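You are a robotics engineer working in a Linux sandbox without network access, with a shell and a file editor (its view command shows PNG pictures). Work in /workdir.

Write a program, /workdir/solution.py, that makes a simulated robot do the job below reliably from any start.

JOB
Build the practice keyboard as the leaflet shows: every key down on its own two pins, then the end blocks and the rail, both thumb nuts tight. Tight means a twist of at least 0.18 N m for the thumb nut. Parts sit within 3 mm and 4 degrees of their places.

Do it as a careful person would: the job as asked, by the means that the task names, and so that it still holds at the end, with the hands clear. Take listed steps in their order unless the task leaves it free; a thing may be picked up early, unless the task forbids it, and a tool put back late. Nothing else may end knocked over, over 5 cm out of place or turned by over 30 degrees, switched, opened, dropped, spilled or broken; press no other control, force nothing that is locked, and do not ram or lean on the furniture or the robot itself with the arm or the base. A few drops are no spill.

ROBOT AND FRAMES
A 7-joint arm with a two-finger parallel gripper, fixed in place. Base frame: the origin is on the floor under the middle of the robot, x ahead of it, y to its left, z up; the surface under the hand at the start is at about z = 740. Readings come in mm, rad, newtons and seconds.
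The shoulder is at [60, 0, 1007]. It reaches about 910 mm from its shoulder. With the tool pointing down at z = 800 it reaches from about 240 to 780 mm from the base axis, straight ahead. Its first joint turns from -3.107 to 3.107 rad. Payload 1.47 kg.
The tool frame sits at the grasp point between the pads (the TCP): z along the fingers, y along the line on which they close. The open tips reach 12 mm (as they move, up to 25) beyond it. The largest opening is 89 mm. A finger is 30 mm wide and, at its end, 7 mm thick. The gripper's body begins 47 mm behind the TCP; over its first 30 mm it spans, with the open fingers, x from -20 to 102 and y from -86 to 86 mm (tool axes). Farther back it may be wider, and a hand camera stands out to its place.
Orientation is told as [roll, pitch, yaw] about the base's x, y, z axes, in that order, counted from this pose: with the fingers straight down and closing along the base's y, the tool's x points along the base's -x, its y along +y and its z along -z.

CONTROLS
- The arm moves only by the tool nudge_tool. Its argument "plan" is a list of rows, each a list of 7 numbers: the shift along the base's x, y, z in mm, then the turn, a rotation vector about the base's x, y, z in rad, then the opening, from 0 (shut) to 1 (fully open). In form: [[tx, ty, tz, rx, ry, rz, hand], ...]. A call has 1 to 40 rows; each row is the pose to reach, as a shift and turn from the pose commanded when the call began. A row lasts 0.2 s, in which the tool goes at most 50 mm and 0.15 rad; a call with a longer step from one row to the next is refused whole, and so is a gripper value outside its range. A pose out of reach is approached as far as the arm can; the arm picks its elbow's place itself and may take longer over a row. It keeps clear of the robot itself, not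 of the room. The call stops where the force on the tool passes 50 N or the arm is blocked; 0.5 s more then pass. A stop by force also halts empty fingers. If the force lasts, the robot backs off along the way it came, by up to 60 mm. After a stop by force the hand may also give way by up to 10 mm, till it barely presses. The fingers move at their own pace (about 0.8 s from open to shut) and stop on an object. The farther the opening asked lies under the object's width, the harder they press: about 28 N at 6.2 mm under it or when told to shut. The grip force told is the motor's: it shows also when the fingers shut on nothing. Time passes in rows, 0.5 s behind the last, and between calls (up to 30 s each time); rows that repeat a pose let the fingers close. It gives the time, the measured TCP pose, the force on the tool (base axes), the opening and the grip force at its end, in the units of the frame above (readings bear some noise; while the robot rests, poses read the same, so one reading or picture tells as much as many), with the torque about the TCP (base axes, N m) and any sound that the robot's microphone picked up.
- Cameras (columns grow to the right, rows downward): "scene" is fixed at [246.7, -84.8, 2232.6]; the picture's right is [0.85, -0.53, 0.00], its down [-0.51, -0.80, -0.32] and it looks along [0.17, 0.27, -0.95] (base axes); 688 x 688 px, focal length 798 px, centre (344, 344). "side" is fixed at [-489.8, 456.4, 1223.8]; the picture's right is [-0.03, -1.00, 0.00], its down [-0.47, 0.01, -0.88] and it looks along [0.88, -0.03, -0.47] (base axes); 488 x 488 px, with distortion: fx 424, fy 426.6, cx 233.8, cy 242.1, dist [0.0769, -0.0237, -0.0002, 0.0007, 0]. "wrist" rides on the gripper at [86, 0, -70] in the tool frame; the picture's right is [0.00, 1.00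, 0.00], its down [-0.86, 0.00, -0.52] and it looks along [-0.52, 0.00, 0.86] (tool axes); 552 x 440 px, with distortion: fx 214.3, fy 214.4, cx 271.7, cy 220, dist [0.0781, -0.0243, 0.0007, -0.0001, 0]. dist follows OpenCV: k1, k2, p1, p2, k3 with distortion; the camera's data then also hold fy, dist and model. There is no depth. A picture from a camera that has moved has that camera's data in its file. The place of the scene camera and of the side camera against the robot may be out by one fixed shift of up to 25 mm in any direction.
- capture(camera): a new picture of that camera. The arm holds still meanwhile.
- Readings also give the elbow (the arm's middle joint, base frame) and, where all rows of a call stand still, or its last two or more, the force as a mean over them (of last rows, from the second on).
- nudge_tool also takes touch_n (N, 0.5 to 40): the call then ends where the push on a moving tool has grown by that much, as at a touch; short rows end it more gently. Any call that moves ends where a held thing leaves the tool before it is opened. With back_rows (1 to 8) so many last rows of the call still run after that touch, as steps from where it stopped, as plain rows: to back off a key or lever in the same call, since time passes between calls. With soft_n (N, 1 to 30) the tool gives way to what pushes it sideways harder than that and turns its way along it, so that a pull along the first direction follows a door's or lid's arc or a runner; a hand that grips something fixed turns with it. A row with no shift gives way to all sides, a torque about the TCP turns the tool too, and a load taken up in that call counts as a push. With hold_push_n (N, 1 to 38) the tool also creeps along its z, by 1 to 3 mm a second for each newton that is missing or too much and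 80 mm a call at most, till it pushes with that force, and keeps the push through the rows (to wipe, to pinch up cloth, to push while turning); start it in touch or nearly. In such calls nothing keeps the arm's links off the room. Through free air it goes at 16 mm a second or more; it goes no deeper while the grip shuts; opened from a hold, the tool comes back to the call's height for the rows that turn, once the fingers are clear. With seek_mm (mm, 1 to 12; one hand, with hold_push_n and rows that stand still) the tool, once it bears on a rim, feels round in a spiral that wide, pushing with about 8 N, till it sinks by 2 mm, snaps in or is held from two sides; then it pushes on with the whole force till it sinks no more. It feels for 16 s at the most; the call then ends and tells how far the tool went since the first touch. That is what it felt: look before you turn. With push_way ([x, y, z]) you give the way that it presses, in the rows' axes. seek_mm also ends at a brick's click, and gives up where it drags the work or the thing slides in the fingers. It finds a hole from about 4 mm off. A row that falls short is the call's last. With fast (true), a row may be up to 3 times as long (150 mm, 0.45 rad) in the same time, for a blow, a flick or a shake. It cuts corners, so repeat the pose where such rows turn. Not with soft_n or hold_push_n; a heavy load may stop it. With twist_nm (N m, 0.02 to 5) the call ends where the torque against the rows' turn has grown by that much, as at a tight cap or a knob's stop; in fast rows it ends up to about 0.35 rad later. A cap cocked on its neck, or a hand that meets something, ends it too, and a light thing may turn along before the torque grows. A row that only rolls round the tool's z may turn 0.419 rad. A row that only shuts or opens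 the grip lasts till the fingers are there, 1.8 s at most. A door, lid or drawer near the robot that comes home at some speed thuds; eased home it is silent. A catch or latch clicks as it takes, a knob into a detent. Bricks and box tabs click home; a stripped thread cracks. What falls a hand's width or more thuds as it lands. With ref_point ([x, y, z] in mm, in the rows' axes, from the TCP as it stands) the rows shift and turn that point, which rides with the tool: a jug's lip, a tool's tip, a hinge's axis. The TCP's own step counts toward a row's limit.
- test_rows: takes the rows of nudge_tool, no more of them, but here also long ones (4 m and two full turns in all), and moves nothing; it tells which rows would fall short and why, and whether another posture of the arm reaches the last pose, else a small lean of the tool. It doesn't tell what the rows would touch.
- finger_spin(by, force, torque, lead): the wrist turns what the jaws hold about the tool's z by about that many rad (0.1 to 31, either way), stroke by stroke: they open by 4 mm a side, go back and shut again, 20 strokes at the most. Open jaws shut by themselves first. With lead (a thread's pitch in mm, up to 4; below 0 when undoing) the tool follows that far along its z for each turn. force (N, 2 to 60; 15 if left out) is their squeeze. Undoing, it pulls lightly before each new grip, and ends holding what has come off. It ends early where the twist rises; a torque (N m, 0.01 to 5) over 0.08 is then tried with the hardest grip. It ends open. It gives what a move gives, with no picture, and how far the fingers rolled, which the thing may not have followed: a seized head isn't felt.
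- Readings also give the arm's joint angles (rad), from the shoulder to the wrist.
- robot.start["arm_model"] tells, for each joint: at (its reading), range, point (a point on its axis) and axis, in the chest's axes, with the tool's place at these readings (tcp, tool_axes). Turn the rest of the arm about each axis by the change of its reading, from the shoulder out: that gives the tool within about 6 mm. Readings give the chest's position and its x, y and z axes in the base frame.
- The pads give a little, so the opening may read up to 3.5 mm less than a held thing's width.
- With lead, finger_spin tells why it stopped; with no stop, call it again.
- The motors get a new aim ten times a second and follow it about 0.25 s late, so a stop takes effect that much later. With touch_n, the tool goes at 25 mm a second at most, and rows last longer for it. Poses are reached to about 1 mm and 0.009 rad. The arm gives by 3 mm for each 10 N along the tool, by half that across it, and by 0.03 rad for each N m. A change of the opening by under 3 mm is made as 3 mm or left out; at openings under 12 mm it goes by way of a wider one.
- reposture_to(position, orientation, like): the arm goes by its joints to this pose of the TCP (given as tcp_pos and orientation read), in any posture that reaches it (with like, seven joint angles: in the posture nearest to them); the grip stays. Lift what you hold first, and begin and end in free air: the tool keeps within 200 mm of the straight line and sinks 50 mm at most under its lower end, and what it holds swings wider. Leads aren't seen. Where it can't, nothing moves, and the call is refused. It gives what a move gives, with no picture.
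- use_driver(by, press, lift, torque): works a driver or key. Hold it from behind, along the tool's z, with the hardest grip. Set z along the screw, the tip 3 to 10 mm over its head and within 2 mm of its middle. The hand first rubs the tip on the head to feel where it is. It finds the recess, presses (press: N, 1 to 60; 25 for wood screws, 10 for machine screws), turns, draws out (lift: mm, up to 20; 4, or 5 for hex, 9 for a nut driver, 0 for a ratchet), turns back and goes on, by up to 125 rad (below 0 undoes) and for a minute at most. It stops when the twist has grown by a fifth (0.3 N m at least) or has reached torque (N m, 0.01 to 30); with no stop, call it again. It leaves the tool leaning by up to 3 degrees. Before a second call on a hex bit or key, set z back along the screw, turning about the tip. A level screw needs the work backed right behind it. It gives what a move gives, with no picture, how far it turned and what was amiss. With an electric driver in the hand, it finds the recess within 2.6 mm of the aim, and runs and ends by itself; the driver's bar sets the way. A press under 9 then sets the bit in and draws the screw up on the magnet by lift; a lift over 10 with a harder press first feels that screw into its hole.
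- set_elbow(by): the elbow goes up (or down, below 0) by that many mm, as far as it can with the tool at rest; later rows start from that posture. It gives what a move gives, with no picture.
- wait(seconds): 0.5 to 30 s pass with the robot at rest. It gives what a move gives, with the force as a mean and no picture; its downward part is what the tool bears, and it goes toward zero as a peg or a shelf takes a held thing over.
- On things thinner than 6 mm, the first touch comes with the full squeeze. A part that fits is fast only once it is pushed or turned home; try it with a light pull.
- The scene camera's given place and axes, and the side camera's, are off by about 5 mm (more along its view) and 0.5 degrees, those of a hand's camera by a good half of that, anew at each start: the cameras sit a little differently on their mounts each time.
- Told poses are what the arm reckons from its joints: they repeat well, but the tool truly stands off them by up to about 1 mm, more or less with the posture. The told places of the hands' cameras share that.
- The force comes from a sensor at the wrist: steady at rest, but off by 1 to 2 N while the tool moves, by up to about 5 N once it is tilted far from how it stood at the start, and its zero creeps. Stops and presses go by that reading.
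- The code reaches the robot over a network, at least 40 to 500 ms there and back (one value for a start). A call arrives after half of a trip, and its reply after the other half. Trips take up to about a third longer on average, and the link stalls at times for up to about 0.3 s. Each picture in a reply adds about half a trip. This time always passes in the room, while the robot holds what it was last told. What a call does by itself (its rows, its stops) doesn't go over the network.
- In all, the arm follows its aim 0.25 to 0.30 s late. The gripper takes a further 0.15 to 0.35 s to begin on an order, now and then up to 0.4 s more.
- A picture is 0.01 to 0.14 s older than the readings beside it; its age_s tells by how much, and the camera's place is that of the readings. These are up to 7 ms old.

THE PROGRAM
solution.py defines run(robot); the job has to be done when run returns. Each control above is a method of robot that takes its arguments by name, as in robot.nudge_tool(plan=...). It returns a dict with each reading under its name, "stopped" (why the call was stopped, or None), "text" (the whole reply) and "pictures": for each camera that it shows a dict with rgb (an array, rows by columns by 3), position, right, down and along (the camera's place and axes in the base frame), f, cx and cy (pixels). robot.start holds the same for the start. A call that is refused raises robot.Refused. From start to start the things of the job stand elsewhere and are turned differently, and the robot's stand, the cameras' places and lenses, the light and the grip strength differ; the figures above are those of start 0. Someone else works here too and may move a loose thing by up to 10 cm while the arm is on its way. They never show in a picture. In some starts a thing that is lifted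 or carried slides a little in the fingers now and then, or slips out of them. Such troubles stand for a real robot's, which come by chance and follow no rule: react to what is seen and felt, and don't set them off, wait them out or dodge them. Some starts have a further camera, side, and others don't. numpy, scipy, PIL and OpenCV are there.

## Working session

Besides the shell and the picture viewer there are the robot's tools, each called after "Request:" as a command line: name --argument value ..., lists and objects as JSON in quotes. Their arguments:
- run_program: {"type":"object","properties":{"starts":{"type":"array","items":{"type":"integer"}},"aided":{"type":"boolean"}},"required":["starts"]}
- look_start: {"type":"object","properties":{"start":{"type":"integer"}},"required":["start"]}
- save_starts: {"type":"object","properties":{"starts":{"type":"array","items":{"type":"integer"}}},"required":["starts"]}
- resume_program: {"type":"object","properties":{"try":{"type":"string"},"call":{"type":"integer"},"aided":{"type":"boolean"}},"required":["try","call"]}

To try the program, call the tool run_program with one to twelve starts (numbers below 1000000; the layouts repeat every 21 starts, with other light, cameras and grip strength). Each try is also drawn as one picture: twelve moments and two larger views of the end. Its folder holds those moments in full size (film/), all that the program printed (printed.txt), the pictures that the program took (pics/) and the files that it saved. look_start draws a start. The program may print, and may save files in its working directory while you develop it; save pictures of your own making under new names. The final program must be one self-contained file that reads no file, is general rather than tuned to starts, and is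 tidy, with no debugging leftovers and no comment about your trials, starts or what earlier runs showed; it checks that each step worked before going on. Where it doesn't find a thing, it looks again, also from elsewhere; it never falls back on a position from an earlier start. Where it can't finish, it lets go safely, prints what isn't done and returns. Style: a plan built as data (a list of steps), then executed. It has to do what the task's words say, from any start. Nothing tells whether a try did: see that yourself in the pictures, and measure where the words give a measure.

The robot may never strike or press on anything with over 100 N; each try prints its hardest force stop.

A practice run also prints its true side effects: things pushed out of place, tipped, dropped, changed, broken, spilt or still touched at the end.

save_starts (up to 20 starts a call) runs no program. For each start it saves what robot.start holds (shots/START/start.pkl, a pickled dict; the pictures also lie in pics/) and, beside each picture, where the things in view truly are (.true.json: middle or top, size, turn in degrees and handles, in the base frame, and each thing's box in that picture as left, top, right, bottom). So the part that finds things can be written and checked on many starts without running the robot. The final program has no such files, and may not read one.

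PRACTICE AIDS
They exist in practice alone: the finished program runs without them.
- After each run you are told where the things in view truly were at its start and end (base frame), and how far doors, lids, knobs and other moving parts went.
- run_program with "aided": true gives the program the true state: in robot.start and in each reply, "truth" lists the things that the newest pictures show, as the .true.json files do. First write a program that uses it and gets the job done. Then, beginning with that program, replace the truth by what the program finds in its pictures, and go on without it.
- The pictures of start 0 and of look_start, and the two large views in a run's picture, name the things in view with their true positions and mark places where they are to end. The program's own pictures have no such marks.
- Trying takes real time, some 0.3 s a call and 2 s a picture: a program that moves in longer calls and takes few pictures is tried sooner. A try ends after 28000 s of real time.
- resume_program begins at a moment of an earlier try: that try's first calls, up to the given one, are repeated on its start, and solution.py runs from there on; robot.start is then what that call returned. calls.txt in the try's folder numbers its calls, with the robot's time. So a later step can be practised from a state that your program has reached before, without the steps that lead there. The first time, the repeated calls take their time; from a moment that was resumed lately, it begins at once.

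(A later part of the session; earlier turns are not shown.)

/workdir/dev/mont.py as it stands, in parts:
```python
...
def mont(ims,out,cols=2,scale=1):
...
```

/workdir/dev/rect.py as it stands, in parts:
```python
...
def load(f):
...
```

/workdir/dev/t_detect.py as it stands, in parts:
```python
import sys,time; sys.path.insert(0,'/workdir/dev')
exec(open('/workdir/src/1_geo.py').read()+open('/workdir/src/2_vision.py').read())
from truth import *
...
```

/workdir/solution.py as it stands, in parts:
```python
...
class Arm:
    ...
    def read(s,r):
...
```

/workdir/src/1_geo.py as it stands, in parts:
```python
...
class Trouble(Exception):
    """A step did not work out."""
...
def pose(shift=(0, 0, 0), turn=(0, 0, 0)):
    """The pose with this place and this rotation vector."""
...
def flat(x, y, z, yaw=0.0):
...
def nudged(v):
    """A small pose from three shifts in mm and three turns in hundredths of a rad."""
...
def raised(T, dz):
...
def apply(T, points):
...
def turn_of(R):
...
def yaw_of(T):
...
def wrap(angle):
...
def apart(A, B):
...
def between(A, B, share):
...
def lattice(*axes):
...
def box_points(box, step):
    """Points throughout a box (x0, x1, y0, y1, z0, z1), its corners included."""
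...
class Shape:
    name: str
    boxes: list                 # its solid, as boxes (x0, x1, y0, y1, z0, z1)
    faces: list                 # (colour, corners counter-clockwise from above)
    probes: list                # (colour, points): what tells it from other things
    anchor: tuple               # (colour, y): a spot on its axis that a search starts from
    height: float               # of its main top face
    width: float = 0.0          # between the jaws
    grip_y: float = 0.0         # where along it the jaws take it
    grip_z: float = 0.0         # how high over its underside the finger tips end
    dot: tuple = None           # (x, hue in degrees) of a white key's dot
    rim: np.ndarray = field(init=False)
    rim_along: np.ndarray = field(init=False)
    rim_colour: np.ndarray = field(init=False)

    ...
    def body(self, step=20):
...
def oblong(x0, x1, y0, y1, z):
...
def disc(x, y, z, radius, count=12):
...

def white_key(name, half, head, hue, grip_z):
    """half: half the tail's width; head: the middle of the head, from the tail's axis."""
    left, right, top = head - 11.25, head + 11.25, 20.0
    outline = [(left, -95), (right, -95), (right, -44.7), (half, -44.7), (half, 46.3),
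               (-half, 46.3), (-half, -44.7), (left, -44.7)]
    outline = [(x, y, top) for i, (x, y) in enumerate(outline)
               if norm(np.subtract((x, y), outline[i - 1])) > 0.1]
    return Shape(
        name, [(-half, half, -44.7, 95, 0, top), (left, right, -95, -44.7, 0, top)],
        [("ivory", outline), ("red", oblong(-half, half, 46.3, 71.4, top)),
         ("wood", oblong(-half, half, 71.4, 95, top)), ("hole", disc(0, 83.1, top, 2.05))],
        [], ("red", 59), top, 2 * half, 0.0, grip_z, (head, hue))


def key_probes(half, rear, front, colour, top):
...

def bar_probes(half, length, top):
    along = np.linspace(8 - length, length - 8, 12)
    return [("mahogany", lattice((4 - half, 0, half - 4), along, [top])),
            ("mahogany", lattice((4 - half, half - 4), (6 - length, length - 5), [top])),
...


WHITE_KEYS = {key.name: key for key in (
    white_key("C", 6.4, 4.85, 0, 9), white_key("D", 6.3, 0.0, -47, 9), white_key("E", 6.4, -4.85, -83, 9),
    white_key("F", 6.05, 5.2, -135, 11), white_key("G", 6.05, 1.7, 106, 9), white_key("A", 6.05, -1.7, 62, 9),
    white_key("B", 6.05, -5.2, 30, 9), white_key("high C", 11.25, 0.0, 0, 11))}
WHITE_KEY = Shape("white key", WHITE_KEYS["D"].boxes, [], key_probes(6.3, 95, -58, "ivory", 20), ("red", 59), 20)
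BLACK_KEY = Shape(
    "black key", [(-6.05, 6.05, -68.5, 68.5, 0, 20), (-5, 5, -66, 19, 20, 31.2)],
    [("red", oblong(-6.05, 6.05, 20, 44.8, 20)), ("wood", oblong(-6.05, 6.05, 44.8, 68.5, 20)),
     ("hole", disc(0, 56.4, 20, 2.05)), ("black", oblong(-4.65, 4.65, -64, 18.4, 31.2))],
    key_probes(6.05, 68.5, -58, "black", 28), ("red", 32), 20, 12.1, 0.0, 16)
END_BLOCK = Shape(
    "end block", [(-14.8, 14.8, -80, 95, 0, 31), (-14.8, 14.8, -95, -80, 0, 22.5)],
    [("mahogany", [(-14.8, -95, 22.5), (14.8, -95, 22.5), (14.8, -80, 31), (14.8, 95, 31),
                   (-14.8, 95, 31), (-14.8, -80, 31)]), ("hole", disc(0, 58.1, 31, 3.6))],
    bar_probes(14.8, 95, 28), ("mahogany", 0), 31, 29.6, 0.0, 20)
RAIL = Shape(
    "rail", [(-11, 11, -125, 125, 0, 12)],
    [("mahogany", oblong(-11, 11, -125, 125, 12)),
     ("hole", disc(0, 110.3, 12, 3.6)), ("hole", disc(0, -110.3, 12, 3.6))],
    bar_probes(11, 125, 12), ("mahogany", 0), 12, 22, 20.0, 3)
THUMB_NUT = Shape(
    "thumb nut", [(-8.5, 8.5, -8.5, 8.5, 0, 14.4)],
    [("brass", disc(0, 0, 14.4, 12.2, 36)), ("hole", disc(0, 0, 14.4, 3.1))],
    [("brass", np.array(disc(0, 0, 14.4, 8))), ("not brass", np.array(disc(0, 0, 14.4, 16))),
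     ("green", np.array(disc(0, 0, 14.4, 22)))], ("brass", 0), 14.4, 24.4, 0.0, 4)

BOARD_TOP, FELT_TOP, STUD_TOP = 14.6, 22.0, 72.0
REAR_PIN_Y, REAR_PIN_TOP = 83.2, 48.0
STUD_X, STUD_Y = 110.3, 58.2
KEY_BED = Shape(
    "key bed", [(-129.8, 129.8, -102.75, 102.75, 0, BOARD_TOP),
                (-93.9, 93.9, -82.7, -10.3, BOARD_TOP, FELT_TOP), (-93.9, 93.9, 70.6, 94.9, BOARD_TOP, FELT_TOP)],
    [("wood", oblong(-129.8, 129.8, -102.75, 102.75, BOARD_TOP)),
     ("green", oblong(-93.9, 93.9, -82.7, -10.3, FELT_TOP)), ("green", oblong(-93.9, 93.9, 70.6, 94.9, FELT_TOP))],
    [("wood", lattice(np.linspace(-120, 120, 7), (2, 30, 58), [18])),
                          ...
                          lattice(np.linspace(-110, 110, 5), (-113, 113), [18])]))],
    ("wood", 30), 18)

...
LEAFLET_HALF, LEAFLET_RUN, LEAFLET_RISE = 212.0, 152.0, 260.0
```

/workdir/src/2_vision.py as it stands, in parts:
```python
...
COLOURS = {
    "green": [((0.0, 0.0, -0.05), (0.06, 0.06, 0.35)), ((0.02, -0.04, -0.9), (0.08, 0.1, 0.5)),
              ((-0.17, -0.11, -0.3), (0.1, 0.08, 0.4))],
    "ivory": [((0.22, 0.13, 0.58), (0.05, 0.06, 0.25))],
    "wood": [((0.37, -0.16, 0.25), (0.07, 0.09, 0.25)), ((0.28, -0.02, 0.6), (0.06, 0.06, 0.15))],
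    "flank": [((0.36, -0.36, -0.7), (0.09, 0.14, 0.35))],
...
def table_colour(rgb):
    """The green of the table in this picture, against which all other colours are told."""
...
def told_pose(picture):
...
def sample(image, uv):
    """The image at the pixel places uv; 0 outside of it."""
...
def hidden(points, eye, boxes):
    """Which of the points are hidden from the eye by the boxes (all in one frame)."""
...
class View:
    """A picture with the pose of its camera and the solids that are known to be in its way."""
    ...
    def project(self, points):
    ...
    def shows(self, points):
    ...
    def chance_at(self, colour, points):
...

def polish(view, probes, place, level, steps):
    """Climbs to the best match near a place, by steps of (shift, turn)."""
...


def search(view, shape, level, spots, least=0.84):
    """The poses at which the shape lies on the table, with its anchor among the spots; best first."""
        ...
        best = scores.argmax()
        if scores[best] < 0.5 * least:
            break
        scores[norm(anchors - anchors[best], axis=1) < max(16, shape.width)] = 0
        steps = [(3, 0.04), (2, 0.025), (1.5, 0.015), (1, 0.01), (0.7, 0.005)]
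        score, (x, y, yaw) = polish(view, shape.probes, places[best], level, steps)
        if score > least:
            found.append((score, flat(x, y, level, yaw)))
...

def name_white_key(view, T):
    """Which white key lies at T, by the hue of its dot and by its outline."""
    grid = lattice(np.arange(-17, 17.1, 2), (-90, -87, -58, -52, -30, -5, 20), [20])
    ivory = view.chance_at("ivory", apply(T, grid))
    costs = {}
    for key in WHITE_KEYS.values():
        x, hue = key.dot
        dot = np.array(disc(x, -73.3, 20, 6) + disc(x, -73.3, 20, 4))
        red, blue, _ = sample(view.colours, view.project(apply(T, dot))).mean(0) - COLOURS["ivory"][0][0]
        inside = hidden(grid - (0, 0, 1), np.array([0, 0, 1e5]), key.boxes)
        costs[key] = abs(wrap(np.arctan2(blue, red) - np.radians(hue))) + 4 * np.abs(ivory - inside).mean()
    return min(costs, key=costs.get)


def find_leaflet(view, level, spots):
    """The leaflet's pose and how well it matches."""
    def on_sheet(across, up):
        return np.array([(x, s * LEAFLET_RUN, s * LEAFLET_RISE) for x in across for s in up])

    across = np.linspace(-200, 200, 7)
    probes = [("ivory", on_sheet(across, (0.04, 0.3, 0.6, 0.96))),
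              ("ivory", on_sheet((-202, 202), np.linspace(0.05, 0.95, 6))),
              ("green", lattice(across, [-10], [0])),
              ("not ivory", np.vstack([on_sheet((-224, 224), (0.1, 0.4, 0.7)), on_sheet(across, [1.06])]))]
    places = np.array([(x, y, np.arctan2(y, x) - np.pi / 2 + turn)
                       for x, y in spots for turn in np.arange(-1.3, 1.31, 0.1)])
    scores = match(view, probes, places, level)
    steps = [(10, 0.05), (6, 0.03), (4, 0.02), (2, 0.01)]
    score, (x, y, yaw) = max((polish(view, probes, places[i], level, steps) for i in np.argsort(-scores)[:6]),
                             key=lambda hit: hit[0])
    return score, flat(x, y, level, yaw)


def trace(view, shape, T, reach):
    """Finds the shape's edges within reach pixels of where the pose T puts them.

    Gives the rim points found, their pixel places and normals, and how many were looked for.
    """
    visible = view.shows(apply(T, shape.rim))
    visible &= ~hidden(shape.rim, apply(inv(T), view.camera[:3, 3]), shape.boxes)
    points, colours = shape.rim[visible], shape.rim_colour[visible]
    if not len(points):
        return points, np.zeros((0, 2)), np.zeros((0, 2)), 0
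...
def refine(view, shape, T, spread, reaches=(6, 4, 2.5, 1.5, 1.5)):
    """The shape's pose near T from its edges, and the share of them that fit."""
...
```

View /workdir/pics/m.png

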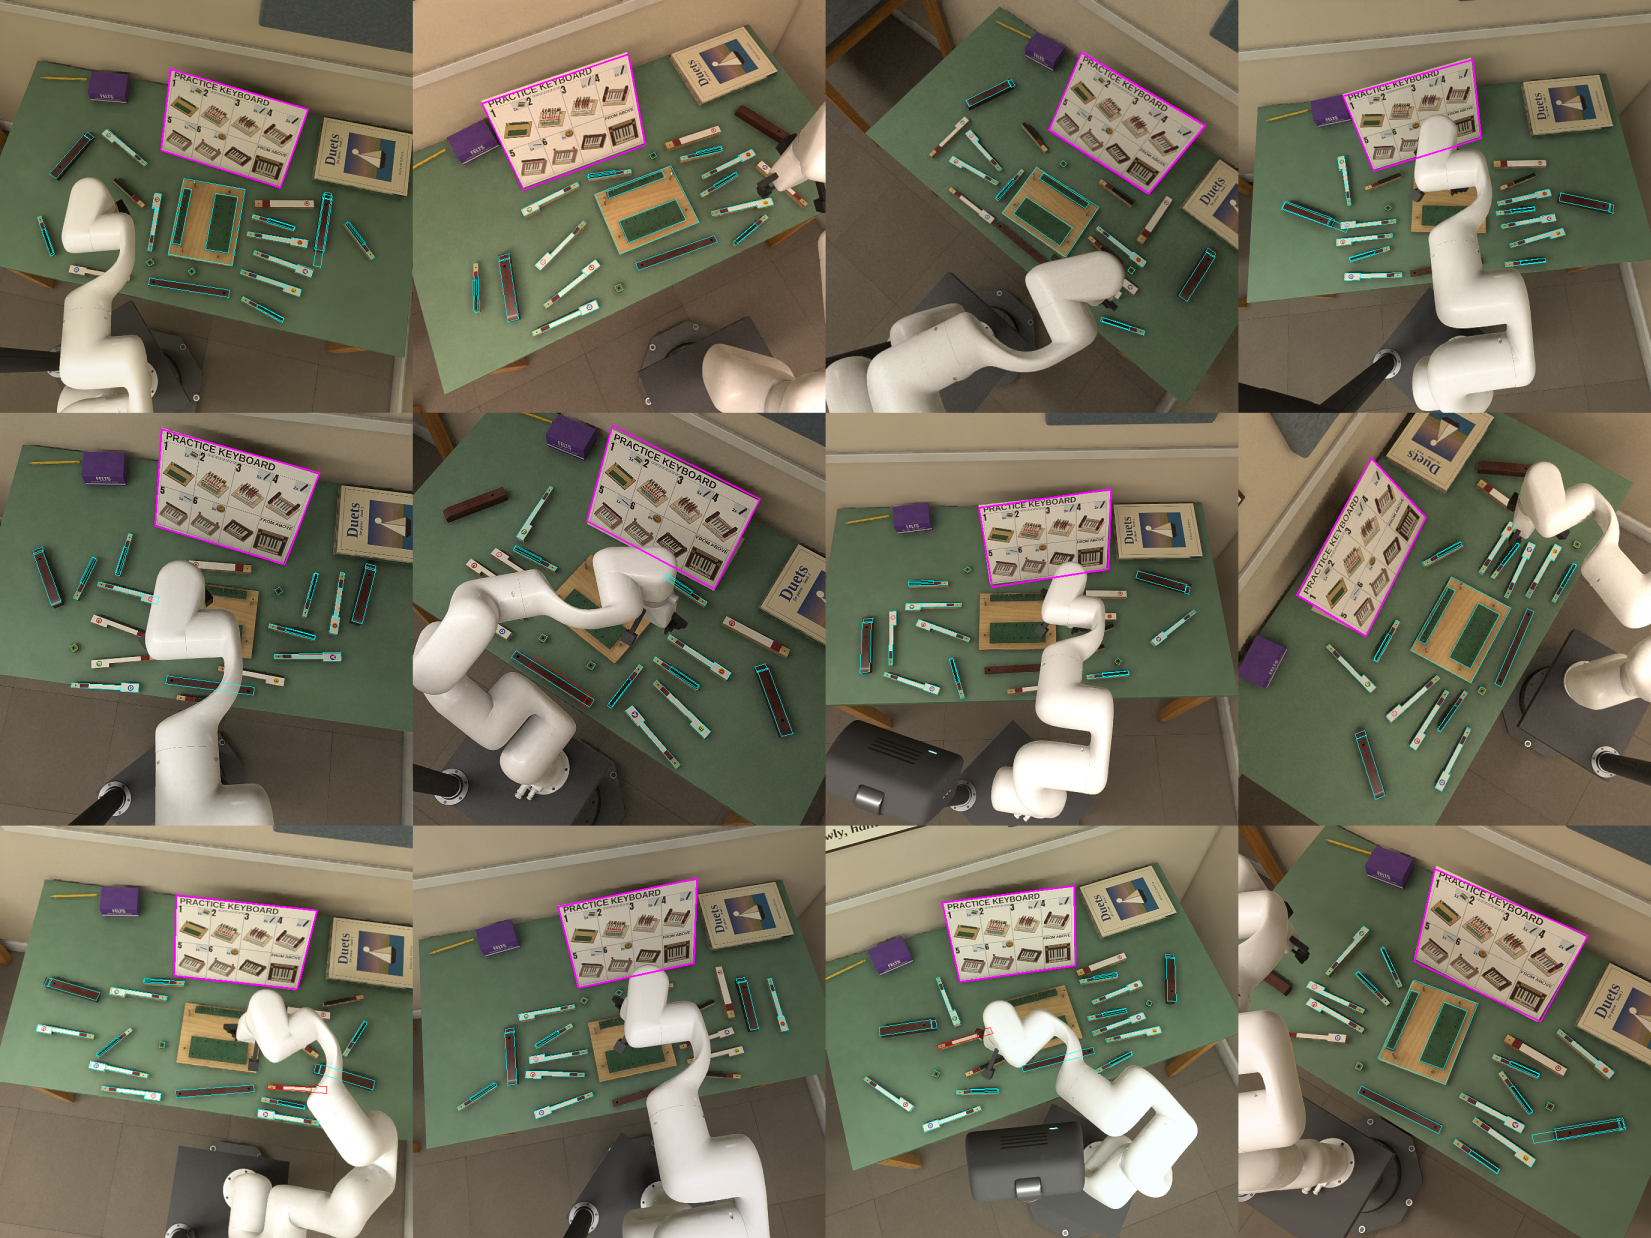

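```bash
cd /workdir; python3 - <<'E'
s=open('src/1_geo.py').read()
a=s.index('def white_key'); b=s.index('def bar_probes')
s=s[:a]+'''def key_probes(half, beside, rear, front, colour, top):
    """Probes for a key's red felt, bare end and playing face; beside is sure to be off the key."""
    across = (3.2 - half, half - 3.2)
    return [("red", lattice(across, (rear - 45, rear - 36, rear - 28), [20])),
            ("wood", lattice(across, (rear - 19, rear - 5), [20])),
            (colour, lattice((-2.5, 2.5), np.linspace(front, rear - 56, 8), [top])),
            ("not red", lattice((-beside, beside), (rear - 42, rear - 30), [20]))]


def white_key(name, half, head, hue, grip_z):
    """half: half the tail's width; head: the middle of the head, from the tail's axis."""
    left, right, top = head - 11.25, head + 11.25, 20.0
    outline = [(left, -95), (right, -95), (right, -44.7), (half, -44.7), (half, 46.3),
               (-half, 46.3), (-half, -44.7), (left, -44.7)]
    outline = [(x, y, top) for i, (x, y) in enumerate(outline)
               if norm(np.subtract((x, y), outline[i - 1])) > 0.1]
    return Shape(
        name, [(-half, half, -44.7, 95, 0, top), (left, right, -95, -44.7, 0, top)],
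        [("ivory", outline), ("red", oblong(-half, half, 46.3, 71.4, top)),
         ("wood", oblong(-half, half, 71.4, 95, top)), ("hole", disc(0, 83.1, top, 2.05))],
        key_probes(half, half + 4, 95, -58, "ivory", top)
        + [("ivory", lattice((left + 3, right - 3), (-91, -58, -49), [top]))],
        ("red", 59), 0.75, top, 2 * half, 0.0, grip_z, (head, hue))


'''+s[b:]
s=s.replace('''    height: float               # of its main top face''','''    least_match: float          # below this match of its probes it is something else
    height: float               # of its main top face''')
s=s.replace('key_probes(6.3, 95, -58, "ivory", 20), ("red", 59), 20)','key_probes(6.3, 16, 95, -58, "ivory", 20),\n                  ("red", 59), 0.75, 20)')
s=s.replace('key_probes(6.05, 68.5, -58, "black", 28), ("red", 32), 20,','key_probes(6.05, 10, 68.5, -58, "black", 28), ("red", 32), 0.75, 20,')
s=s.replace('("mahogany", 0), 31, 29.6, 0.0, 20)','("mahogany", 0), 0.86, 31, 29.6, 0.0, 22)').replace('("mahogany", 0), 12,','("mahogany", 0), 0.86, 12,').replace('("brass", 0), 14.4,','("brass", 0), 0.86, 14.4,').replace('("wood", 30), 18)','("wood", 30), 0.82, 18)')
s=s.replace('-135, 11)','-135, 13)').replace('0.0, 0, 11)','0.0, 0, 13)')
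open('src/1_geo.py','w').write(s)
s=open('src/2_vision.py').read()
s=s.replace('spots, least=0.84)','spots)').replace('0.5 * least','0.6 * shape.least_match').replace('score > least','score > shape.least_match')
s=s.replace('''        steps = [(3, 0.04), (2, 0.025), (1.5, 0.015), (1, 0.01), (0.7, 0.005)]
        score, (x, y, yaw) = polish(view, shape.probes, places[best], level, steps)''','''        score, (x, y, yaw) = polish(view, shape.probes, places[best], level)''')
s=s.replace('def polish(view, probes, place, level, steps):','def polish(view, probes, place, level, steps=((3, 0.04), (2, 0.025), (1.5, 0.015), (1, 0.01), (0.7, 0.005))):')
s=s.replace('''def name_white_key(view, T):
    """Which white key lies at T, by the hue of its dot and by its outline."""''','''def name_white_key(view, T):
    """Which white key lies at T, by the hue of its dot and by its outline, and its pose."""''')
a=s.index('    grid = lattice(np.arange(-17'); b=s.index('def find_leaflet')
s=s[:a]+'''    grid = lattice(np.arange(-17, 17.1, 2), (-90, -87, -58, -52, -30, -5, 20), [20])
    guesses = []
    for key in WHITE_KEYS.values():
        _, (x, y, yaw) = polish(view, key.probes, np.r_[T[:2, 3], yaw_of(T)], T[2, 3], ((2, 0.02), (1, 0.01)))
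        place = flat(x, y, T[2, 3], yaw)
        head, hue = key.dot
        dot = np.array(disc(head, -73.3, 20, 6) + disc(head, -73.3, 20, 4))
        red, blue, _ = sample(view.colours, view.project(apply(place, dot))).mean(0) - COLOURS["ivory"][0][0]
        inside = hidden(grid - (0, 0, 1), np.array([0, 0, 1e5]), key.boxes)
        misfit = np.abs(view.chance_at("ivory", apply(place, grid)) - inside).mean()
        guesses.append((abs(wrap(np.arctan2(blue, red) - np.radians(hue))) + 4 * misfit, key, place))
    return min(guesses, key=lambda guess: guess[0])[1:]


def find_parts(view, shapes, level, spots):
    """The parts of these shapes that lie on the table among the spots, as (shape, pose)."""
    parts = []
    if any(shape.dot for shape in shapes):
        parts += [name_white_key(view, T) for _, T in search(view, WHITE_KEY, level, spots)]
    for shape in shapes:
        if not shape.dot:
            parts += [(shape, T) for _, T in search(view, shape, level, spots)]
    return parts


def table_spots(view, level, step=4):
    """A grid of the places within the arm's reach that the view shows on the table."""
    green = cv2.morphologyEx((view.chance["green"] > 0.8).astype(np.uint8), cv2.MORPH_OPEN, np.ones((7, 7)))
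    count, labels, stats, _ = cv2.connectedComponentsWithStats(green)
    spots = lattice(np.arange(-400, 1100, step), np.arange(-1000, 1000, step))
    if count < 2:
        return spots[:0]
    areas = stats[1:, cv2.CC_STAT_AREA]
    patches = np.isin(labels, 1 + np.flatnonzero(areas > 0.15 * areas.max()))
    hull = cv2.convexHull(np.argwhere(patches)[:, ::-1].astype(np.int32))
    table = cv2.fillConvexPoly(np.zeros(green.shape, np.float32), hull, 1)
    spots = spots[norm(spots, axis=1) < 1080]
    return spots[sample(table, view.project(np.c_[spots, np.full(len(spots), level)])) > 0.5]


'''+s[b:]
open('src/2_vision.py','w').write(s)
E
cat > src/3_arm.py <<'E'

# ---------------------------------------------------------------------------- the arm

DOWN = np.diag([-1.0, 1.0, -1.0, 1.0])                      # the tool at orientation [0, 0, 0]
FULL_OPENING = 89.0
ROW_SHIFT, ROW_TURN, MOST_ROWS = 45.0, 0.135, 40
CAMERA_MOUNT = pose((86.25, 0, -70), turn_of(np.array([[0, -0.8559, -0.5172], [1, 0, 0], [0, -0.5172, 0.8559]])))


def tip_depth(opening):
    """How far the finger tips reach beyond the TCP; the fingers swing on 55 mm links."""
    return np.sqrt(55.0 ** 2 - (opening / 2 - 9) ** 2) - 30


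def hand_boxes(opening):
    """The hand, without its camera, as boxes in the tool frame."""
    inner, tip = opening / 2, tip_depth(opening)
    fingers = [(-16, 16, inner - 0.5, inner + 9, -60, tip + 1), (-21, 21, inner, inner + 16, -60, tip - 18),
               (-24, 24, inner + 2, inner + 44, -80, tip - 40)]
    mirrored = [(x0, x1, -y1, -y0, z0, z1) for x0, x1, y0, y1, z0, z1 in fingers]
    return fingers + mirrored + [(-40, 42, -66, 66, -150, -46)]


def hand_points(opening):
    boxes = hand_boxes(opening) + [(40, 110, -30, 30, -130, -47), (-50, 50, -50, 50, -260, -150)]
    return np.vstack([box_points(box, 45) for box in boxes])


def finger_tips(opening):
    return lattice((-15, 15), (-opening / 2 - 7, opening / 2 + 7), [tip_depth(opening)])


class Kinematics:
    """The arm's geometry, to tell beforehand which poses it reaches and how."""

    def __init__(self, start):
        model = start["arm_model"]
        chest = pose(start["chest position"], turn_of(np.array(start["chest axes"]).T))
        self.zero, self.limits = np.array(model["at"]), np.array(model["range"])
        self.points = apply(chest, model["point"])
        self.axes = np.array(model["axis"]) @ chest[:3, :3].T
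        self.axes /= norm(self.axes, axis=1, keepdims=True)
        self.tool = chest @ pose(model["tcp"], turn_of(np.array(model["tool_axes"]).T))
        self.shoulder, elbow, wrist = self.points[[1, 3, 5]]
        self.stretch = norm(elbow - self.shoulder) + norm(wrist - elbow)
        x, y, self.wrist_z = apply(inv(self.tool), wrist)
        self.wrist_offset = np.hypot(x, y)

    def forward(self, joints):
        """The tool's pose, and each joint's point and axis."""
        T, points, axes = np.eye(4), [], []
        for point, axis, angle in zip(self.points, self.axes, joints - self.zero):
            points.append(T[:3, :3] @ point + T[:3, 3])
            axes.append(T[:3, :3] @ axis)
            turn = pose(turn=axis * angle)
            turn[:3, 3] = point - turn[:3, :3] @ point
            T = T @ turn
        return T @ self.tool, np.array(points), np.array(axes)

    def spare_reach(self, T):
        x, y, z = apply(inv(T), self.shoulder)
        return self.stretch - np.hypot(np.hypot(x, y) - self.wrist_offset, z - self.wrist_z)

    def polar(self, T):
        """Bearing and radius from the shoulder, height, wrist twist and lean (two numbers)."""
        x, y = T[:2, 3] - self.shoulder[:2]
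        bearing = np.arctan2(y, x)
        R = pose(turn=(0, 0, -bearing)) @ T @ DOWN
        axis = np.cross((0, 0, 1), R[:3, 2])
        lean = axis / (norm(axis) + 1e-12) * np.arctan2(norm(axis), R[2, 2])
        twist = wrap(np.pi - yaw_of(pose(turn=-lean) @ R))
        return np.array([bearing, np.hypot(x, y), T[2, 3], twist, lean[0], lean[1]])

    def from_polar(self, bearing, radius, height, twist=0.0, lean_x=0.0, lean_y=0.0):
        return (flat(*self.shoulder[:2], 0, bearing) @ pose((radius, 0, height), (lean_x, lean_y, 0))
                @ pose(turn=(0, 0, np.pi - twist)) @ DOWN)

    def solve(self, T):
        """Joint angles that reach T with the elbow well up, or None."""
        if self.spare_reach(T) < 7:
            return None
        bearing, _, _, twist, _, _ = self.polar(T)
        low, high = self.limits[:, 0] + 0.07, self.limits[:, 1] - 0.07
        for last in (twist, twist - np.sign(twist) * 2 * np.pi)[:1 + (abs(twist) > 2.4)]:
            joints = np.clip([bearing, 0.4, 0, 1.5, 0, 1.1, last], low, high)
            for _ in range(50):
                tool, points, axes = self.forward(joints)
                error = np.r_[(T - tool)[:3, 3] / 300, turn_of(T @ inv(tool))]
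                if np.abs(error).max() < 1e-3:
                    break
                free = np.array([1, 1, 0.15, 1, 1, 1, 1]) * np.where((joints <= low) | (joints >= high), 0.02, 1)
                rates = np.vstack([np.cross(axes, tool[:3, 3] - points).T / 300, axes.T]) * free
                step = free * (rates.T @ np.linalg.solve(rates @ rates.T + 1e-5 * np.eye(6), error))
                joints = np.clip(joints + step * min(1, 0.4 / np.abs(step).max()), low, high)
            else:
                continue
            if abs(joints[2]) < 0.9:
                return joints
        return None


class Arm:
    """Moves the tool. All rows are reckoned from where the tool was last measured."""

    def __init__(self, robot):
        self.robot = robot
        self.kinematics = Kinematics(robot.start)
        self.hand = 1.0
        self.note(robot.start)

    def note(self, reply):
        self.reply = reply
        self.tool = pose(reply["tcp_pos"], Rotation.from_euler("xyz", reply["orientation"]).as_rotvec()) @ DOWN
        self.joints = np.array(reply["joint angles"])
        self.opening = reply["gripper_width"]

    def follow(self, poses, **options):
        """Runs through the poses, a row each; tells whether nothing stopped it."""
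        for first in range(0, len(poses), MOST_ROWS):
            base = self.tool if first == 0 else poses[first - 1]
            plan = [[*map(float, (T - base)[:3, 3]), *map(float, turn_of(T @ inv(base))), self.hand]
                    for T in poses[first:first + MOST_ROWS]]
            self.note(self.robot.nudge_tool(plan=plan, **options))
            if self.reply["stopped"] or "out of reach" in self.reply["text"]:
                return False
        return True

    @staticmethod
    def rows(start, end, step=ROW_SHIFT):
        count = int(max(norm((end - start)[:3, 3]) / step, norm(turn_of(end @ inv(start))) / ROW_TURN)) + 1
        return [between(start, end, (i + 1) / count) for i in range(count)]

    def line(self, target, step=ROW_SHIFT, **options):
        return self.follow(self.rows(self.tool, target, step), **options)

    def move(self, *targets, step=ROW_SHIFT):
        """Goes straight from target to target through free air."""
        poses = [self.tool]
        for target in targets:
            poses += self.rows(poses[-1], target, step)
        if not self.follow(poses[1:] + poses[-1:]):
            raise Trouble(f"a move was stopped: {self.reply['stopped'] or 'out of reach'}")

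    def rise_to(self, height, step=ROW_SHIFT):
        if self.tool[2, 3] < height - 1:
            self.move(raised(self.tool, height - self.tool[2, 3]), step=step)

    def aim_jaws(self, opening):
        """Sets the opening that the next rows ask for."""
        self.hand = float(np.clip(opening / FULL_OPENING, 0, 1))

    def jaws(self, opening):
        self.aim_jaws(opening)
        self.follow([self.tool] * 3)

    def path(self, target, height, inward):
        """Up to the height, round the shoulder with the wrist inside its range, and down."""
        start, end = self.kinematics.polar(self.tool), self.kinematics.polar(target)
        start[3] = self.joints[6] + wrap(start[3] - self.joints[6])
        joints = self.kinematics.solve(target)
        if joints is None:
            raise Trouble("a pose is out of reach")
        end[3] = joints[6] + wrap(end[3] - joints[6])
        start[2] = end[2] = max(height, min(start[2], end[2]))
        stations = [start, end]
        if inward:
            radius = max(min(start[1], end[1]) - inward, 300)
            stations[1:1] = [np.r_[s[0], radius, s[2:]] for s in (start, end)]
        poses = self.rows(self.tool, self.kinematics.from_polar(*start))
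        for a, b in zip(stations, stations[1:]):
            swing, out, _, twist, *lean = b - a
            turn = abs(swing - twist) + norm(lean) + abs(swing) * max(norm(a[4:]), norm(b[4:]))
            count = int(max(np.hypot(swing * max(a[1], b[1]), out) / ROW_SHIFT, turn / ROW_TURN)) + 1
            poses += [self.kinematics.from_polar(*(a + (b - a) * (i + 1) / count)) for i in range(count)]
        return poses + self.rows(poses[-1], target, 25) + [target]

    def lift_elbow(self):
        """Brings the elbow back up where the arm has swung it aside."""
        joints = self.kinematics.solve(self.tool)
        if joints is not None:
            sag = self.kinematics.forward(joints)[1][3, 2] - self.reply["elbow"][2]
            if sag > 25:
                self.note(self.robot.set_elbow(by=float(sag)))

E
cat > src/4_build.py <<'E'

# ---------------------------------------------------------------------------- the work

NOMINAL_TABLE = 740.0
TRAVEL_HEIGHT = 135.0           # of the TCP over the table: what it holds clears the studs
HOLD = pose(turn=(0, 0, -np.pi / 2)) @ DOWN                 # the tool on a part, camera to the rear
ON_TABLE = (6, 6, 1.0, 0.3, 0.3, 5)                         # how far a pose may be off, as for nudged()
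IN_JAWS = (0.8, 4, 2, 4, 0.7, 1)
NUT_PITCH, NUT_TORQUE = 1.0, 0.26


def grip_on(shape):
    """The tool's pose in the frame of a part that it holds for fitting."""
    return pose((0, shape.grip_y, shape.grip_z + tip_depth(shape.width))) @ HOLD


@dataclass(eq=False)
class Step:
    name: str
    shape: Shape
    seat: np.ndarray            # the part's pose on the key bed
    pin_top: float              # the highest thing that it goes on to
    under_fingers: float        # the highest thing that the finger tips come down over


class Builder:
    def __init__(self, robot):
        self.robot, self.arm = robot, Arm(robot)
        self.kinematics = self.arm.kinematics
        pictures = robot.start["pictures"]
        self.green = {name: table_colour(pictures[name]["rgb"]) for name in ("scene", "wrist")}
        self.scene_camera = told_pose(pictures["scene"])
        self.mount = CAMERA_MOUNT
        self.level = NOMINAL_TABLE
        self.bed = self.leaflet = None
        self.loose = []                                     # (shape, pose) of parts seen on the table
        self.done = []                                      # steps whose parts are on the bed
        self.held = None                                    # (shape, its pose in the tool frame)

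    # ------------------------------------------------------------------ looking

    def scene_view(self):
        picture = self.robot.capture(camera="scene")["pictures"]["scene"]
        return View(picture, self.scene_camera, self.green["scene"])

    def wrist_view(self):
        picture = self.robot.capture(camera="wrist")["pictures"]["wrist"]
        tool = told_pose(picture) @ inv(CAMERA_MOUNT)       # its axes are told more finely than the tool's
        tool[:3, 3] = self.arm.tool[:3, 3]
        self.arm.tool = tool
        view = View(picture, tool @ self.mount, self.green["wrist"], tool)
        view.solids.append((tool, hand_boxes(self.arm.opening)))
        return view

    def aimed_at(self, point, twist, lean, distance):
        """The tool pose from which the wrist camera looks at the point, or None if it can't be had."""
        bearing = self.kinematics.polar(pose(point))[0]
        tool = self.kinematics.from_polar(bearing, 0, 0, twist) @ pose(turn=(0, lean, 0))
        tool[:3, 3] += point - apply(tool @ self.mount, (0, 0, distance))
        return tool if tool[2, 3] > self.level + 110 and self.can_take(tool) else None

    def lookouts(self):
        """Goes to one high place over the table after another, to see it from elsewhere."""
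        middle = self.kinematics.polar(pose(np.r_[self.table.mean(0), 0]))[0]
        for swing, radius in ((0.75, 380), (-0.75, 380), (0, 330), (0.75, 600), (-0.75, 600), (0.35, 480), (-0.35, 480)):
            tool = self.kinematics.from_polar(middle + swing, radius, self.level + 310, lean_y=-0.45)
            if self.can_take(tool):
                self.travel(tool)
                yield

    def survey(self):
        """Finds the leaflet and the key bed, and calibrates both cameras on the bed."""
        scene = self.scene_view()
        self.table = table_spots(scene, self.level)
        best, places = 0, self.lookouts()
        while True:
            score, leaflet = find_leaflet(scene, self.level, self.table[(self.table % 24 == 8).all(1)])
            if score > max(best, 0.7):
                best, self.leaflet = score, leaflet
            beds = search(scene, KEY_BED, self.level, self.table)
            if beds and best > 0.88:
                break
            if next(places, "none left"):
                if beds:
                    break
                raise Trouble("the key bed is not to be seen")
            scene = self.scene_view()
        self.bed = beds[0][1]
        self.calibrate_wrist()
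        seen = flat(*beds[0][1][:3, 3], yaw_of(beds[0][1]))
        rough = self.bed @ inv(seen) @ scene.camera

        def arrange(x):
            scene.camera = self.bed @ nudged(x) @ inv(self.bed) @ rough
            return self.bed

        adjust([scene], KEY_BED, arrange, (5, 5, 20, 0.8, 0.8, 2), (4, 2.5, 1.5))
        self.scene_camera = scene.camera
        self.table = table_spots(scene, self.level)
        score, leaflet = find_leaflet(scene, self.level, self.table[(self.table % 24 == 8).all(1)])
        if score > 0.7:
            self.leaflet = leaflet
        self.remember(scene, self.table)

    def spot_bed(self, view, within):
        """The key bed's pose by a search of a wrist view, or None."""
        spots = self.bed[:2, 3] + lattice(*[np.arange(-within, within + 1, 5)] * 2)
        for level in self.level + np.array([0, 15, -15, 30, -30, 50, -50]):
            for _, T in search(view, KEY_BED, level, spots)[:1]:
                T, share = refine(view, KEY_BED, T, (8, 8, 12, 0.7, 0.7, 4), (10, 6, 4, 2.5, 1.5))
                if share > 0.5:
                    return T
        return None

    def calibrate_wrist(self):
        """Finds how the wrist camera sits on the hand, and the bed's pose, from several sides."""
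        views, seen = [], []
        for twist, lean in ((-2.3, 0), (-1.3, 0.45), (-0.4, -0.1), (0.4, 0.4), (1.3, 0), (2.3, 0.45)):
            aims = (self.aimed_at(apply(self.bed, (0, 0, BOARD_TOP)), twist, lean, distance)
                    for distance in range(210, 400, 20))
            tool = next((aim for aim in aims if aim is not None), None)
            if tool is None:
                continue
            self.travel(tool)
            view = self.wrist_view()
            bed = self.spot_bed(view, 150)
            if bed is not None:
                self.bed = flat(*bed[:3, 3], yaw_of(bed))
                views.append(view)
                seen.append(inv(view.camera) @ bed)
        if len(views) < 4:
            raise Trouble("the wrist camera does not see the key bed well enough")
        rough = self.bed

        def arrange(x):
            for view in views:
                view.camera = view.tool @ CAMERA_MOUNT @ nudged(x[:6])
            return rough @ nudged(np.r_[x[6:9], 0, 0, x[9]])

        def mismatch(x):
            bed, corners = arrange(x), KEY_BED.body(300)
            return np.r_[np.concatenate([(apply(view.camera @ T, corners) - apply(bed, corners)).ravel()
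                                         for view, T in zip(views, seen)]), x[:6] / 3]

        guess = least_squares(mismatch, np.zeros(10), loss="soft_l1").x
        self.bed, x, share = adjust(views, KEY_BED, lambda x: arrange(guess + x),
                                    (3, 3, 3, 0.5, 0.5, 0.5, 3, 3, 3, 1), (4, 2.5, 1.5, 1.5))
        if share < 0.5:
            raise Trouble("the wrist camera's views of the key bed do not agree")
        self.mount = CAMERA_MOUNT @ nudged((guess + x)[:6])
        self.level = self.bed[2, 3]

    def on_bed(self, T, margin=0):
        x, y, _ = np.abs(apply(inv(self.bed), T[:3, 3]))
        return x < 130 + margin and y < 103 + margin

    def remember(self, view, spots, shapes=None):
        """Notes the loose parts that the view shows, in place of older sightings of them."""
        shapes = shapes or [*WHITE_KEYS.values(), BLACK_KEY, END_BLOCK, RAIL, THUMB_NUT]
        found = [(shape, T) for shape, T in find_parts(view, shapes, self.level, spots) if not self.on_bed(T)]
        self.loose = found + [(shape, T) for shape, T in self.loose if all(apart(T, new) > 20 for _, new in found)]

    def sightings(self, shape):
        """Where a part of this shape was seen; when these give out, it looks again and from elsewhere."""
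        def noted():
            while any(kind is shape for kind, _ in self.loose):
                index = min((i for i, (kind, _) in enumerate(self.loose) if kind is shape),
                            key=lambda i: apart(self.loose[i][1], self.bed))
                yield self.loose.pop(index)[1]

        yield from noted()
        self.remember(self.scene_view(), self.table)
        yield from noted()
        for _ in self.lookouts():
            self.remember(self.scene_view(), self.table)
            yield from noted()
        for _ in self.lookouts():
            self.remember(self.wrist_view(), self.table, [shape])
            yield from noted()

    def measure_loose(self, view, shape, near):
        """The exact pose of the part that lies nearest to a sighting, or None."""
        spots = near[:2, 3] + lattice(*[np.arange(-180, 181, 3)] * 2)
        found = [(kind, T) for kind, T in find_parts(view, [shape], self.level, spots) if not self.on_bed(T)]
        for T in sorted((T for kind, T in found if kind is shape), key=lambda T: apart(T, near)):
            ways = [T, T @ flat(0, 0, 0, np.pi)] if shape is END_BLOCK else [T]
            fits = [refine(view, shape, way, ON_TABLE) for way in ways]
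            if shape is END_BLOCK:
                bore = np.array(disc(0, 58.1, 31, 2))
                fits.sort(key=lambda fit: -view.chance_at("hole", apply(fit[0], bore)).mean())
            T, share = fits[0]
            if share > 0.45:
                return flat(*T[:2, 3], self.level, yaw_of(T))
        return None

    def measure_held(self, view):
        """Measures how the part sits between the fingers; tells whether that is known now."""
        shape, guess = self.held
        starts = [(0, 0, 0)] + [tuple(s) for s in lattice((0, -7, 7, -14, 14), (0, -4), (0, -0.08, 0.08, -0.2, 0.2))[1:]]
        best, best_share = guess, 0
        for along, up, pitch in starts:
            T, share = refine(view, shape, view.tool @ guess @ pose((0, along, up), (pitch, 0, 0)), IN_JAWS,
                              (9, 5, 2.5, 1.5, 1.5))
            marks = np.isin(shape.rim_colour, ("hole",)) & view.shows(apply(T, shape.rim))
            if share > best_share:
                best, best_share = inv(view.tool) @ T, share
            if best_share > 0.6:
                break
        self.held = shape, best
        return best_share > 0.4

    def measure_bed(self, view):
        """Follows the key bed, which is loose and may have been shifted."""
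        if self.held:
            view.solids.append((view.tool @ self.held[1], [np.add(box, (-2, 2) * 3) for box in self.held[0].boxes]))
        view.solids += [(self.bed @ step.seat, [np.add(box, (-1, 1) * 3) for box in step.shape.boxes]) for step in self.done]
        for reaches in ((4, 2.5, 1.5, 1.5), (16, 10, 6, 4, 2.5, 1.5)):
            T, share = refine(view, KEY_BED, self.bed, (3, 3, 0.7, 0.05, 0.05, 1.5), reaches)
            if share > 0.5:
                self.bed = flat(*T[:3, 3], yaw_of(T))
                return True
        return False

    # ------------------------------------------------------------------ getting about

    def clearance(self, points):
        """How far the points stay from the leaflet."""
        if self.leaflet is None:
            return np.inf
        x, y, z = apply(inv(self.leaflet), points).T
        before = (z * LEAFLET_RUN - y * LEAFLET_RISE) / np.hypot(LEAFLET_RUN, LEAFLET_RISE)
        return np.max([np.abs(x) - LEAFLET_HALF, before, z - LEAFLET_RISE, y - LEAFLET_RUN - 60], axis=0).min()

    def can_take(self, tool, opening=FULL_OPENING, margin=15):
        """Whether the arm reaches the pose and stays clear of the leaflet in it."""
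        if self.clearance(apply(tool, hand_points(opening))) < margin:
            return False
        joints = self.kinematics.solve(tool)
        if joints is None:
            return False
        elbow, wrist = self.kinematics.forward(joints)[1][[3, 5]]
        return self.clearance(np.linspace(elbow, wrist, 6)) > 75

    def travel(self, target):
        """Takes the tool, and what it holds, to the pose by the shortest way that is free."""
        points = hand_points(FULL_OPENING if not self.held else self.arm.opening)
        if self.held:
            points = np.vstack([points, apply(self.held[1], self.held[0].body())])
        wanted = min(25, *(self.clearance(apply(T, points)) - 3 for T in (self.arm.tool, target)))
        for extra, inward in ((0, 0), (0, 40), (0, 100), (60, 0), (60, 100), (0, 200), (0, 400), (200, 0), (200, 200)):
            poses = self.arm.path(target, self.level + TRAVEL_HEIGHT + extra, inward)
            if all(self.clearance(apply(T, points)) > wanted and self.kinematics.spare_reach(T) > 2 for T in poses):
                break
        else:
            raise Trouble("no free way was found")
        if not self.arm.follow(poses):
            raise Trouble(f"the way was cut short: {self.arm.reply['stopped'] or 'out of reach'}")
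        self.arm.lift_elbow()

    # ------------------------------------------------------------------ picking up

    def over(self, grip):
        return raised(grip, self.level + TRAVEL_HEIGHT - grip[2, 3])

    def plain_grip(self, shape, T):
        """The upright grip that a part is fitted with, as the part's pose turned to suit it; or None."""
        turns = {RAIL: (0, np.pi), THUMB_NUT: np.arange(0, 2 * np.pi, np.pi / 8)}.get(shape, (0,))
        ways = [T @ flat(0, 0, 0, turn) for turn in turns]
        ways.sort(key=lambda way: abs(self.kinematics.polar(way @ HOLD)[3]))
        return next((way for way in ways if self.can_take(way @ grip_on(shape), shape.width + 14, 8)
                     and self.can_take(self.over(way @ grip_on(shape)), margin=8)), None)

    def examine(self, shape, T):
        """Looks closely at a sighting; gives the part's exact pose, or None if it isn't there."""
        self.arm.aim_jaws(FULL_OPENING)
        for _ in range(3):
            way = self.plain_grip(shape, T)
            if way is not None:
                tool = self.over(way @ grip_on(shape))
            else:
                aims = (self.aimed_at(T[:3, 3], twist, lean, distance) for distance in (240, 300, 380)
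                        for twist, lean in ((0, 0.55), (0, 0.8), (0, 1.0), (2.7, 0), (-2.7, 0), (1.6, 0), (-1.6, 0)))
                tool = next((aim for aim in aims if aim is not None), None)
                if tool is None:
                    return None
            self.travel(tool)
            found = self.measure_loose(self.wrist_view(), shape, T)
            if found is None or apart(found, T) < 20 and (shape is not END_BLOCK or found[:2, 1] @ T[:2, 1] > 0):
                return found
            T = found
        return T

    def locate(self, shape):
        for sighting in self.sightings(shape):
            T = self.examine(shape, sighting)
            if T is not None:
                return T
        raise Trouble(f"no {shape.name} is to be seen on the table")

    def take(self, shape, T, grip, width):
        """Closes the jaws on the part at T with the tool at grip, and lifts it."""
        self.arm.aim_jaws(width + 12)
        self.travel(self.over(grip))
        self.arm.move(raised(grip, 28), step=25)
        if not self.arm.line(grip, 7, touch_n=6):
            raise Trouble("the fingers met something on their way down")
        self.arm.jaws(0)
        self.held = shape, inv(grip) @ T
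        self.held[1][:3, 3] += (inv(grip)[:3, :3] @ (grip - self.arm.tool)[:3, 3]) * (1, 0, 1)
        if abs(self.arm.opening - width + 1.5) > 4:
            raise Trouble(f"the grip is {self.arm.opening:.0f} mm wide instead of {width:.0f}")
        self.arm.move(raised(self.arm.tool, 10), step=5)
        self.arm.rise_to(self.level + TRAVEL_HEIGHT, 25)

    def pick(self, shape):
        T = self.locate(shape)
        way = self.plain_grip(shape, T)
        if way is None:
            raise Trouble("far")
        self.take(shape, way, way @ grip_on(shape), shape.width)
        if not self.measure_held(self.wrist_view()):
            raise Trouble("it is not to be seen between the fingers")

    # ------------------------------------------------------------------ fitting

    def tool_for(self, step, height):
        """The tool's pose that has the held part over its seat with its underside at this height."""
        seat = step.seat.copy()
        seat[2, 3] = height
        return self.bed @ seat @ inv(self.held[1])

    def line_up(self, step, height):
        """Brings the held part exactly over its pins, measuring both in one picture."""
        for _ in range(4):
            view = self.wrist_view()
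            if not self.measure_held(view):
                raise Trouble("it is not to be seen between the fingers")
            if not self.measure_bed(view):
                raise Trouble("the key bed is not where it was")
            target = self.tool_for(step, height)
            ends = apply(self.held[1], [(0, y * step.shape.half_length, 0) for y in (-0.9, 0.9)])
            miss = norm((apply(target, ends) - apply(self.arm.tool, ends))[:, :2], axis=1).max()
            if miss < 0.7:
                return
            self.arm.move(raised(target, 2), target, step=10)

    def fit(self, step):
        shape, hover = step.shape, step.pin_top + 5
        if shape is RAIL or shape is THUMB_NUT:
            turns = (0, np.pi) if shape is RAIL else np.arange(0, 2 * np.pi, np.pi / 2)
            seats = [step.seat @ flat(0, 0, 0, turn) for turn in turns]
            step.seat = min(seats, key=lambda seat: abs(self.kinematics.polar(self.bed @ seat @ HOLD)[3]))
        self.travel(self.tool_for(step, max(hover + 15, STUD_TOP + 8)))
        self.line_up_coarse = None
        self.arm.move(self.tool_for(step, hover), step=10)
        self.line_up(step, hover)
        tips = apply(inv(self.held[1]), finger_tips(self.arm.opening))[:, 2].min()
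        release = max(step.seat[2, 3] + 0.5, step.under_fingers + 1.5 - tips)
        if shape is THUMB_NUT:
            release = STUD_TOP - 8
        self.arm.move(self.tool_for(step, hover - 2.5), step=5)
        self.arm.line(self.tool_for(step, release), 1.2, touch_n=4)
        reached = apply(inv(self.bed) @ self.arm.tool, self.held[1][:3, 3])[2]
        print(step.name, "reached", round(reached, 1), "of", round(release, 1), self.arm.reply["ft_force"], self.arm.reply["ft_torque"], self.arm.reply["stopped"])
        if shape is THUMB_NUT:
            for _ in range(8):
                self.arm.note(self.robot.finger_spin(by=31, torque=NUT_TORQUE, lead=NUT_PITCH))
                print(self.arm.reply["text"])
        else:
            self.arm.jaws(shape.width + 5)
        self.held = None
        self.arm.move(raised(self.arm.tool, 20), step=10)
        self.arm.aim_jaws(FULL_OPENING)
        self.arm.rise_to(self.level + TRAVEL_HEIGHT)
        view = self.wrist_view()
        T, share = refine(view, shape, self.bed @ step.seat, (2, 2, 4, 3, 1, 2))
        off = inv(self.bed @ step.seat) @ T
        print("   seated", np.round(off[:3, 3], 1), np.round(np.degrees(turn_of(off)), 2), round(share, 2))
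        self.done.append(step)


def key_step(name, shape, x, under_fingers):
    rear_hole = shape.half_length - 12
    return Step(name, shape, flat(x, REAR_PIN_Y - rear_hole, FELT_TOP), REAR_PIN_TOP, under_fingers)


def make_plan():
    """The leaflet's steps, in its order."""
    keys_top, black_top, blocks_top = FELT_TOP + 20, FELT_TOP + 31.2, BOARD_TOP + 31
    white = zip(WHITE_KEYS.values(), (-87.1, -58.75, -30.4, -16.95, 10.07, 36.93, 63.9, 82.25))
    black = zip(("C", "D", "F", "G", "A"), (-72.85, -44.65, -3.36, 23.5, 50.36))
    sides = (("left", -STUD_X), ("right", STUD_X))
    return [
        *(key_step(f"key {key.name}", key, x, keys_top if key.name in ("F", "high C") else FELT_TOP) for key, x in white),
        *(key_step(f"key {name} sharp", BLACK_KEY, x, keys_top) for name, x in black),
        *(Step(f"{side} end block", END_BLOCK, flat(x, 0.1, BOARD_TOP), STUD_TOP, keys_top) for side, x in sides),
        Step("rail", RAIL, flat(0, STUD_Y, blocks_top, np.pi / 2), STUD_TOP, black_top),
        *(Step(f"{side} thumb nut", THUMB_NUT, flat(x, STUD_Y, blocks_top + 12), STUD_TOP, blocks_top + 12)
          for side, x in sides),
    ]


def run(robot):
    builder = Builder(robot)
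    builder.survey()
    for step in make_plan():
        builder.pick(step.shape)
        builder.fit(step)
E
cat > dev/debug.py <<'E'


# ---- development patches (not part of the final program)
import pickle as _pk, os as _os, sys as _sys
_N=[0]; _ARM=[None]
_adjust=adjust
def adjust(views,shape,arrange,spread,reaches):
    T,x,share=_adjust(views,shape,arrange,spread,reaches)
    who=_sys._getframe(1).f_code.co_name
    if who=='refine': who=_sys._getframe(2).f_code.co_name
    v=views[0]
    print('      fit',getattr(v,'n',-1),who,shape.name,np.round(x,2).tolist(),round(share,2))
    v.__dict__.setdefault('fits',[]).append((who,shape.name,T,share))
    _dump(v)
    return T,x,share
def _dump(v):
    if hasattr(v,'n'):
        _pk.dump(dict(pic=v.pic,camera=v.camera,tool=v.tool,green=v.green,solids=v.solids,fits=getattr(v,'fits',[]),bed=getattr(_B[0],'bed',None),level=getattr(_B[0],'level',None)),open(f'v{v.n:03d}.pkl','wb'))
_init=View.__init__
def _vinit(self,picture,camera,green,tool=None):
    _init(self,picture,camera,green,tool); _N[0]+=1; self.n=_N[0]; self.green=green
    self.pic={k:v for k,v in picture.items() if k!='rgb'}; self.pic['jpg']=cv2.imencode('.png',picture['rgb'])[1]; _dump(self)
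View.__init__=_vinit
_B=[None]; _binit=Builder.__init__
def _b(self,robot): _B[0]=self; _binit(self,robot)
Builder.__init__=_b
_note=Arm.note
def _n(self,r):
    _note(self,r)
    std=('clock','tcp_pos','orientation','ft_','gripper_w','finger_f','joint','elbow','chest')
    extra=[l for l in r['text'].split('\n') if not l.startswith(std)]
    if r['stopped'] or extra: print('      !',r['clock'],_sys._getframe(2).f_code.co_name,r['stopped'],extra,np.round(r['tcp_pos'],1),r['ft_force'],r['gripper_width'])
Arm.note=_n
_ti=Trouble.__init__
def _t(self,*a): _ti(self,*a); print('      TROUBLE',a,_B[0].arm.reply['clock'] if _B[0] else '')
Trouble.__init__=_t
E
cat > dev/build.py <<'E'
import sys,glob
s=''.join(open(f).read() for f in sorted(glob.glob('/workdir/src/*.py')))
for a in sys.argv[1:]: s+=open(f'/workdir/dev/{a}.py').read()
open('/workdir/solution.py','w').write(s)
compile(s,'s','exec')
E
cat > dev/show.py <<'E'
import sys,pickle,glob; sys.path.insert(0,'/workdir/dev')
exec(''.join(open(f).read() for f in sorted(glob.glob('/workdir/src/*.py'))))
from mont import mont
SH={s.name:s for s in [*WHITE_KEYS.values(),BLACK_KEY,END_BLOCK,RAIL,THUMB_NUT,KEY_BED]}
def rundir(r): return glob.glob(f'/workdir/runs/{int(r):03d}_*')[0]
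def loadview(r,n):
    d=pickle.load(open(f'{rundir(r)}/v{int(n):03d}.pkl','rb')); d['pic']['rgb']=cv2.imdecode(d['pic']['jpg'],1)
    v=View(d['pic'],d['camera'],d['green'],d['tool']); v.solids=d['solids']; v.fits=d['fits']; v.bed=d['bed']; v.level=d['level']; return v
def draw(v,fits=None,s=1.5):
    im=cv2.resize(v.image.astype(np.uint8)[:,:,::-1],None,fx=s,fy=s,interpolation=cv2.INTER_CUBIC)
    for who,name,T,share in ({(f[0],f[1]):f for f in sorted(v.fits,key=lambda f:f[3])}.values() if fits is None else fits):
        sh=SH[name]; keep=v.solids; v.solids=keep[:1] if sh is not KEY_BED else keep
        P,uv,n,c=trace(v,sh,T,2.5); v.solids=keep; e=np.abs(((v.project(apply(T,P))-uv)*n).sum(1))
        for p,k in zip(v.project(apply(T,P)),e): cv2.circle(im,tuple(np.round(((p+.5)*s-.5)*8).astype(int)),6,(255,255,0) if k<.8 else (255,0,255),-1,cv2.LINE_AA,3)
    return im
if __name__=='__main__':
    r=sys.argv[1]; ns=sys.argv[2:]; mont([draw(loadview(r,n),s=1.5 if len(ns)<5 else 1.1) for n in ns],'/workdir/pics/m.png',2 if len(ns)<5 else 3)
E
python3 dev/build.py debug
```

```text
(no output)
```

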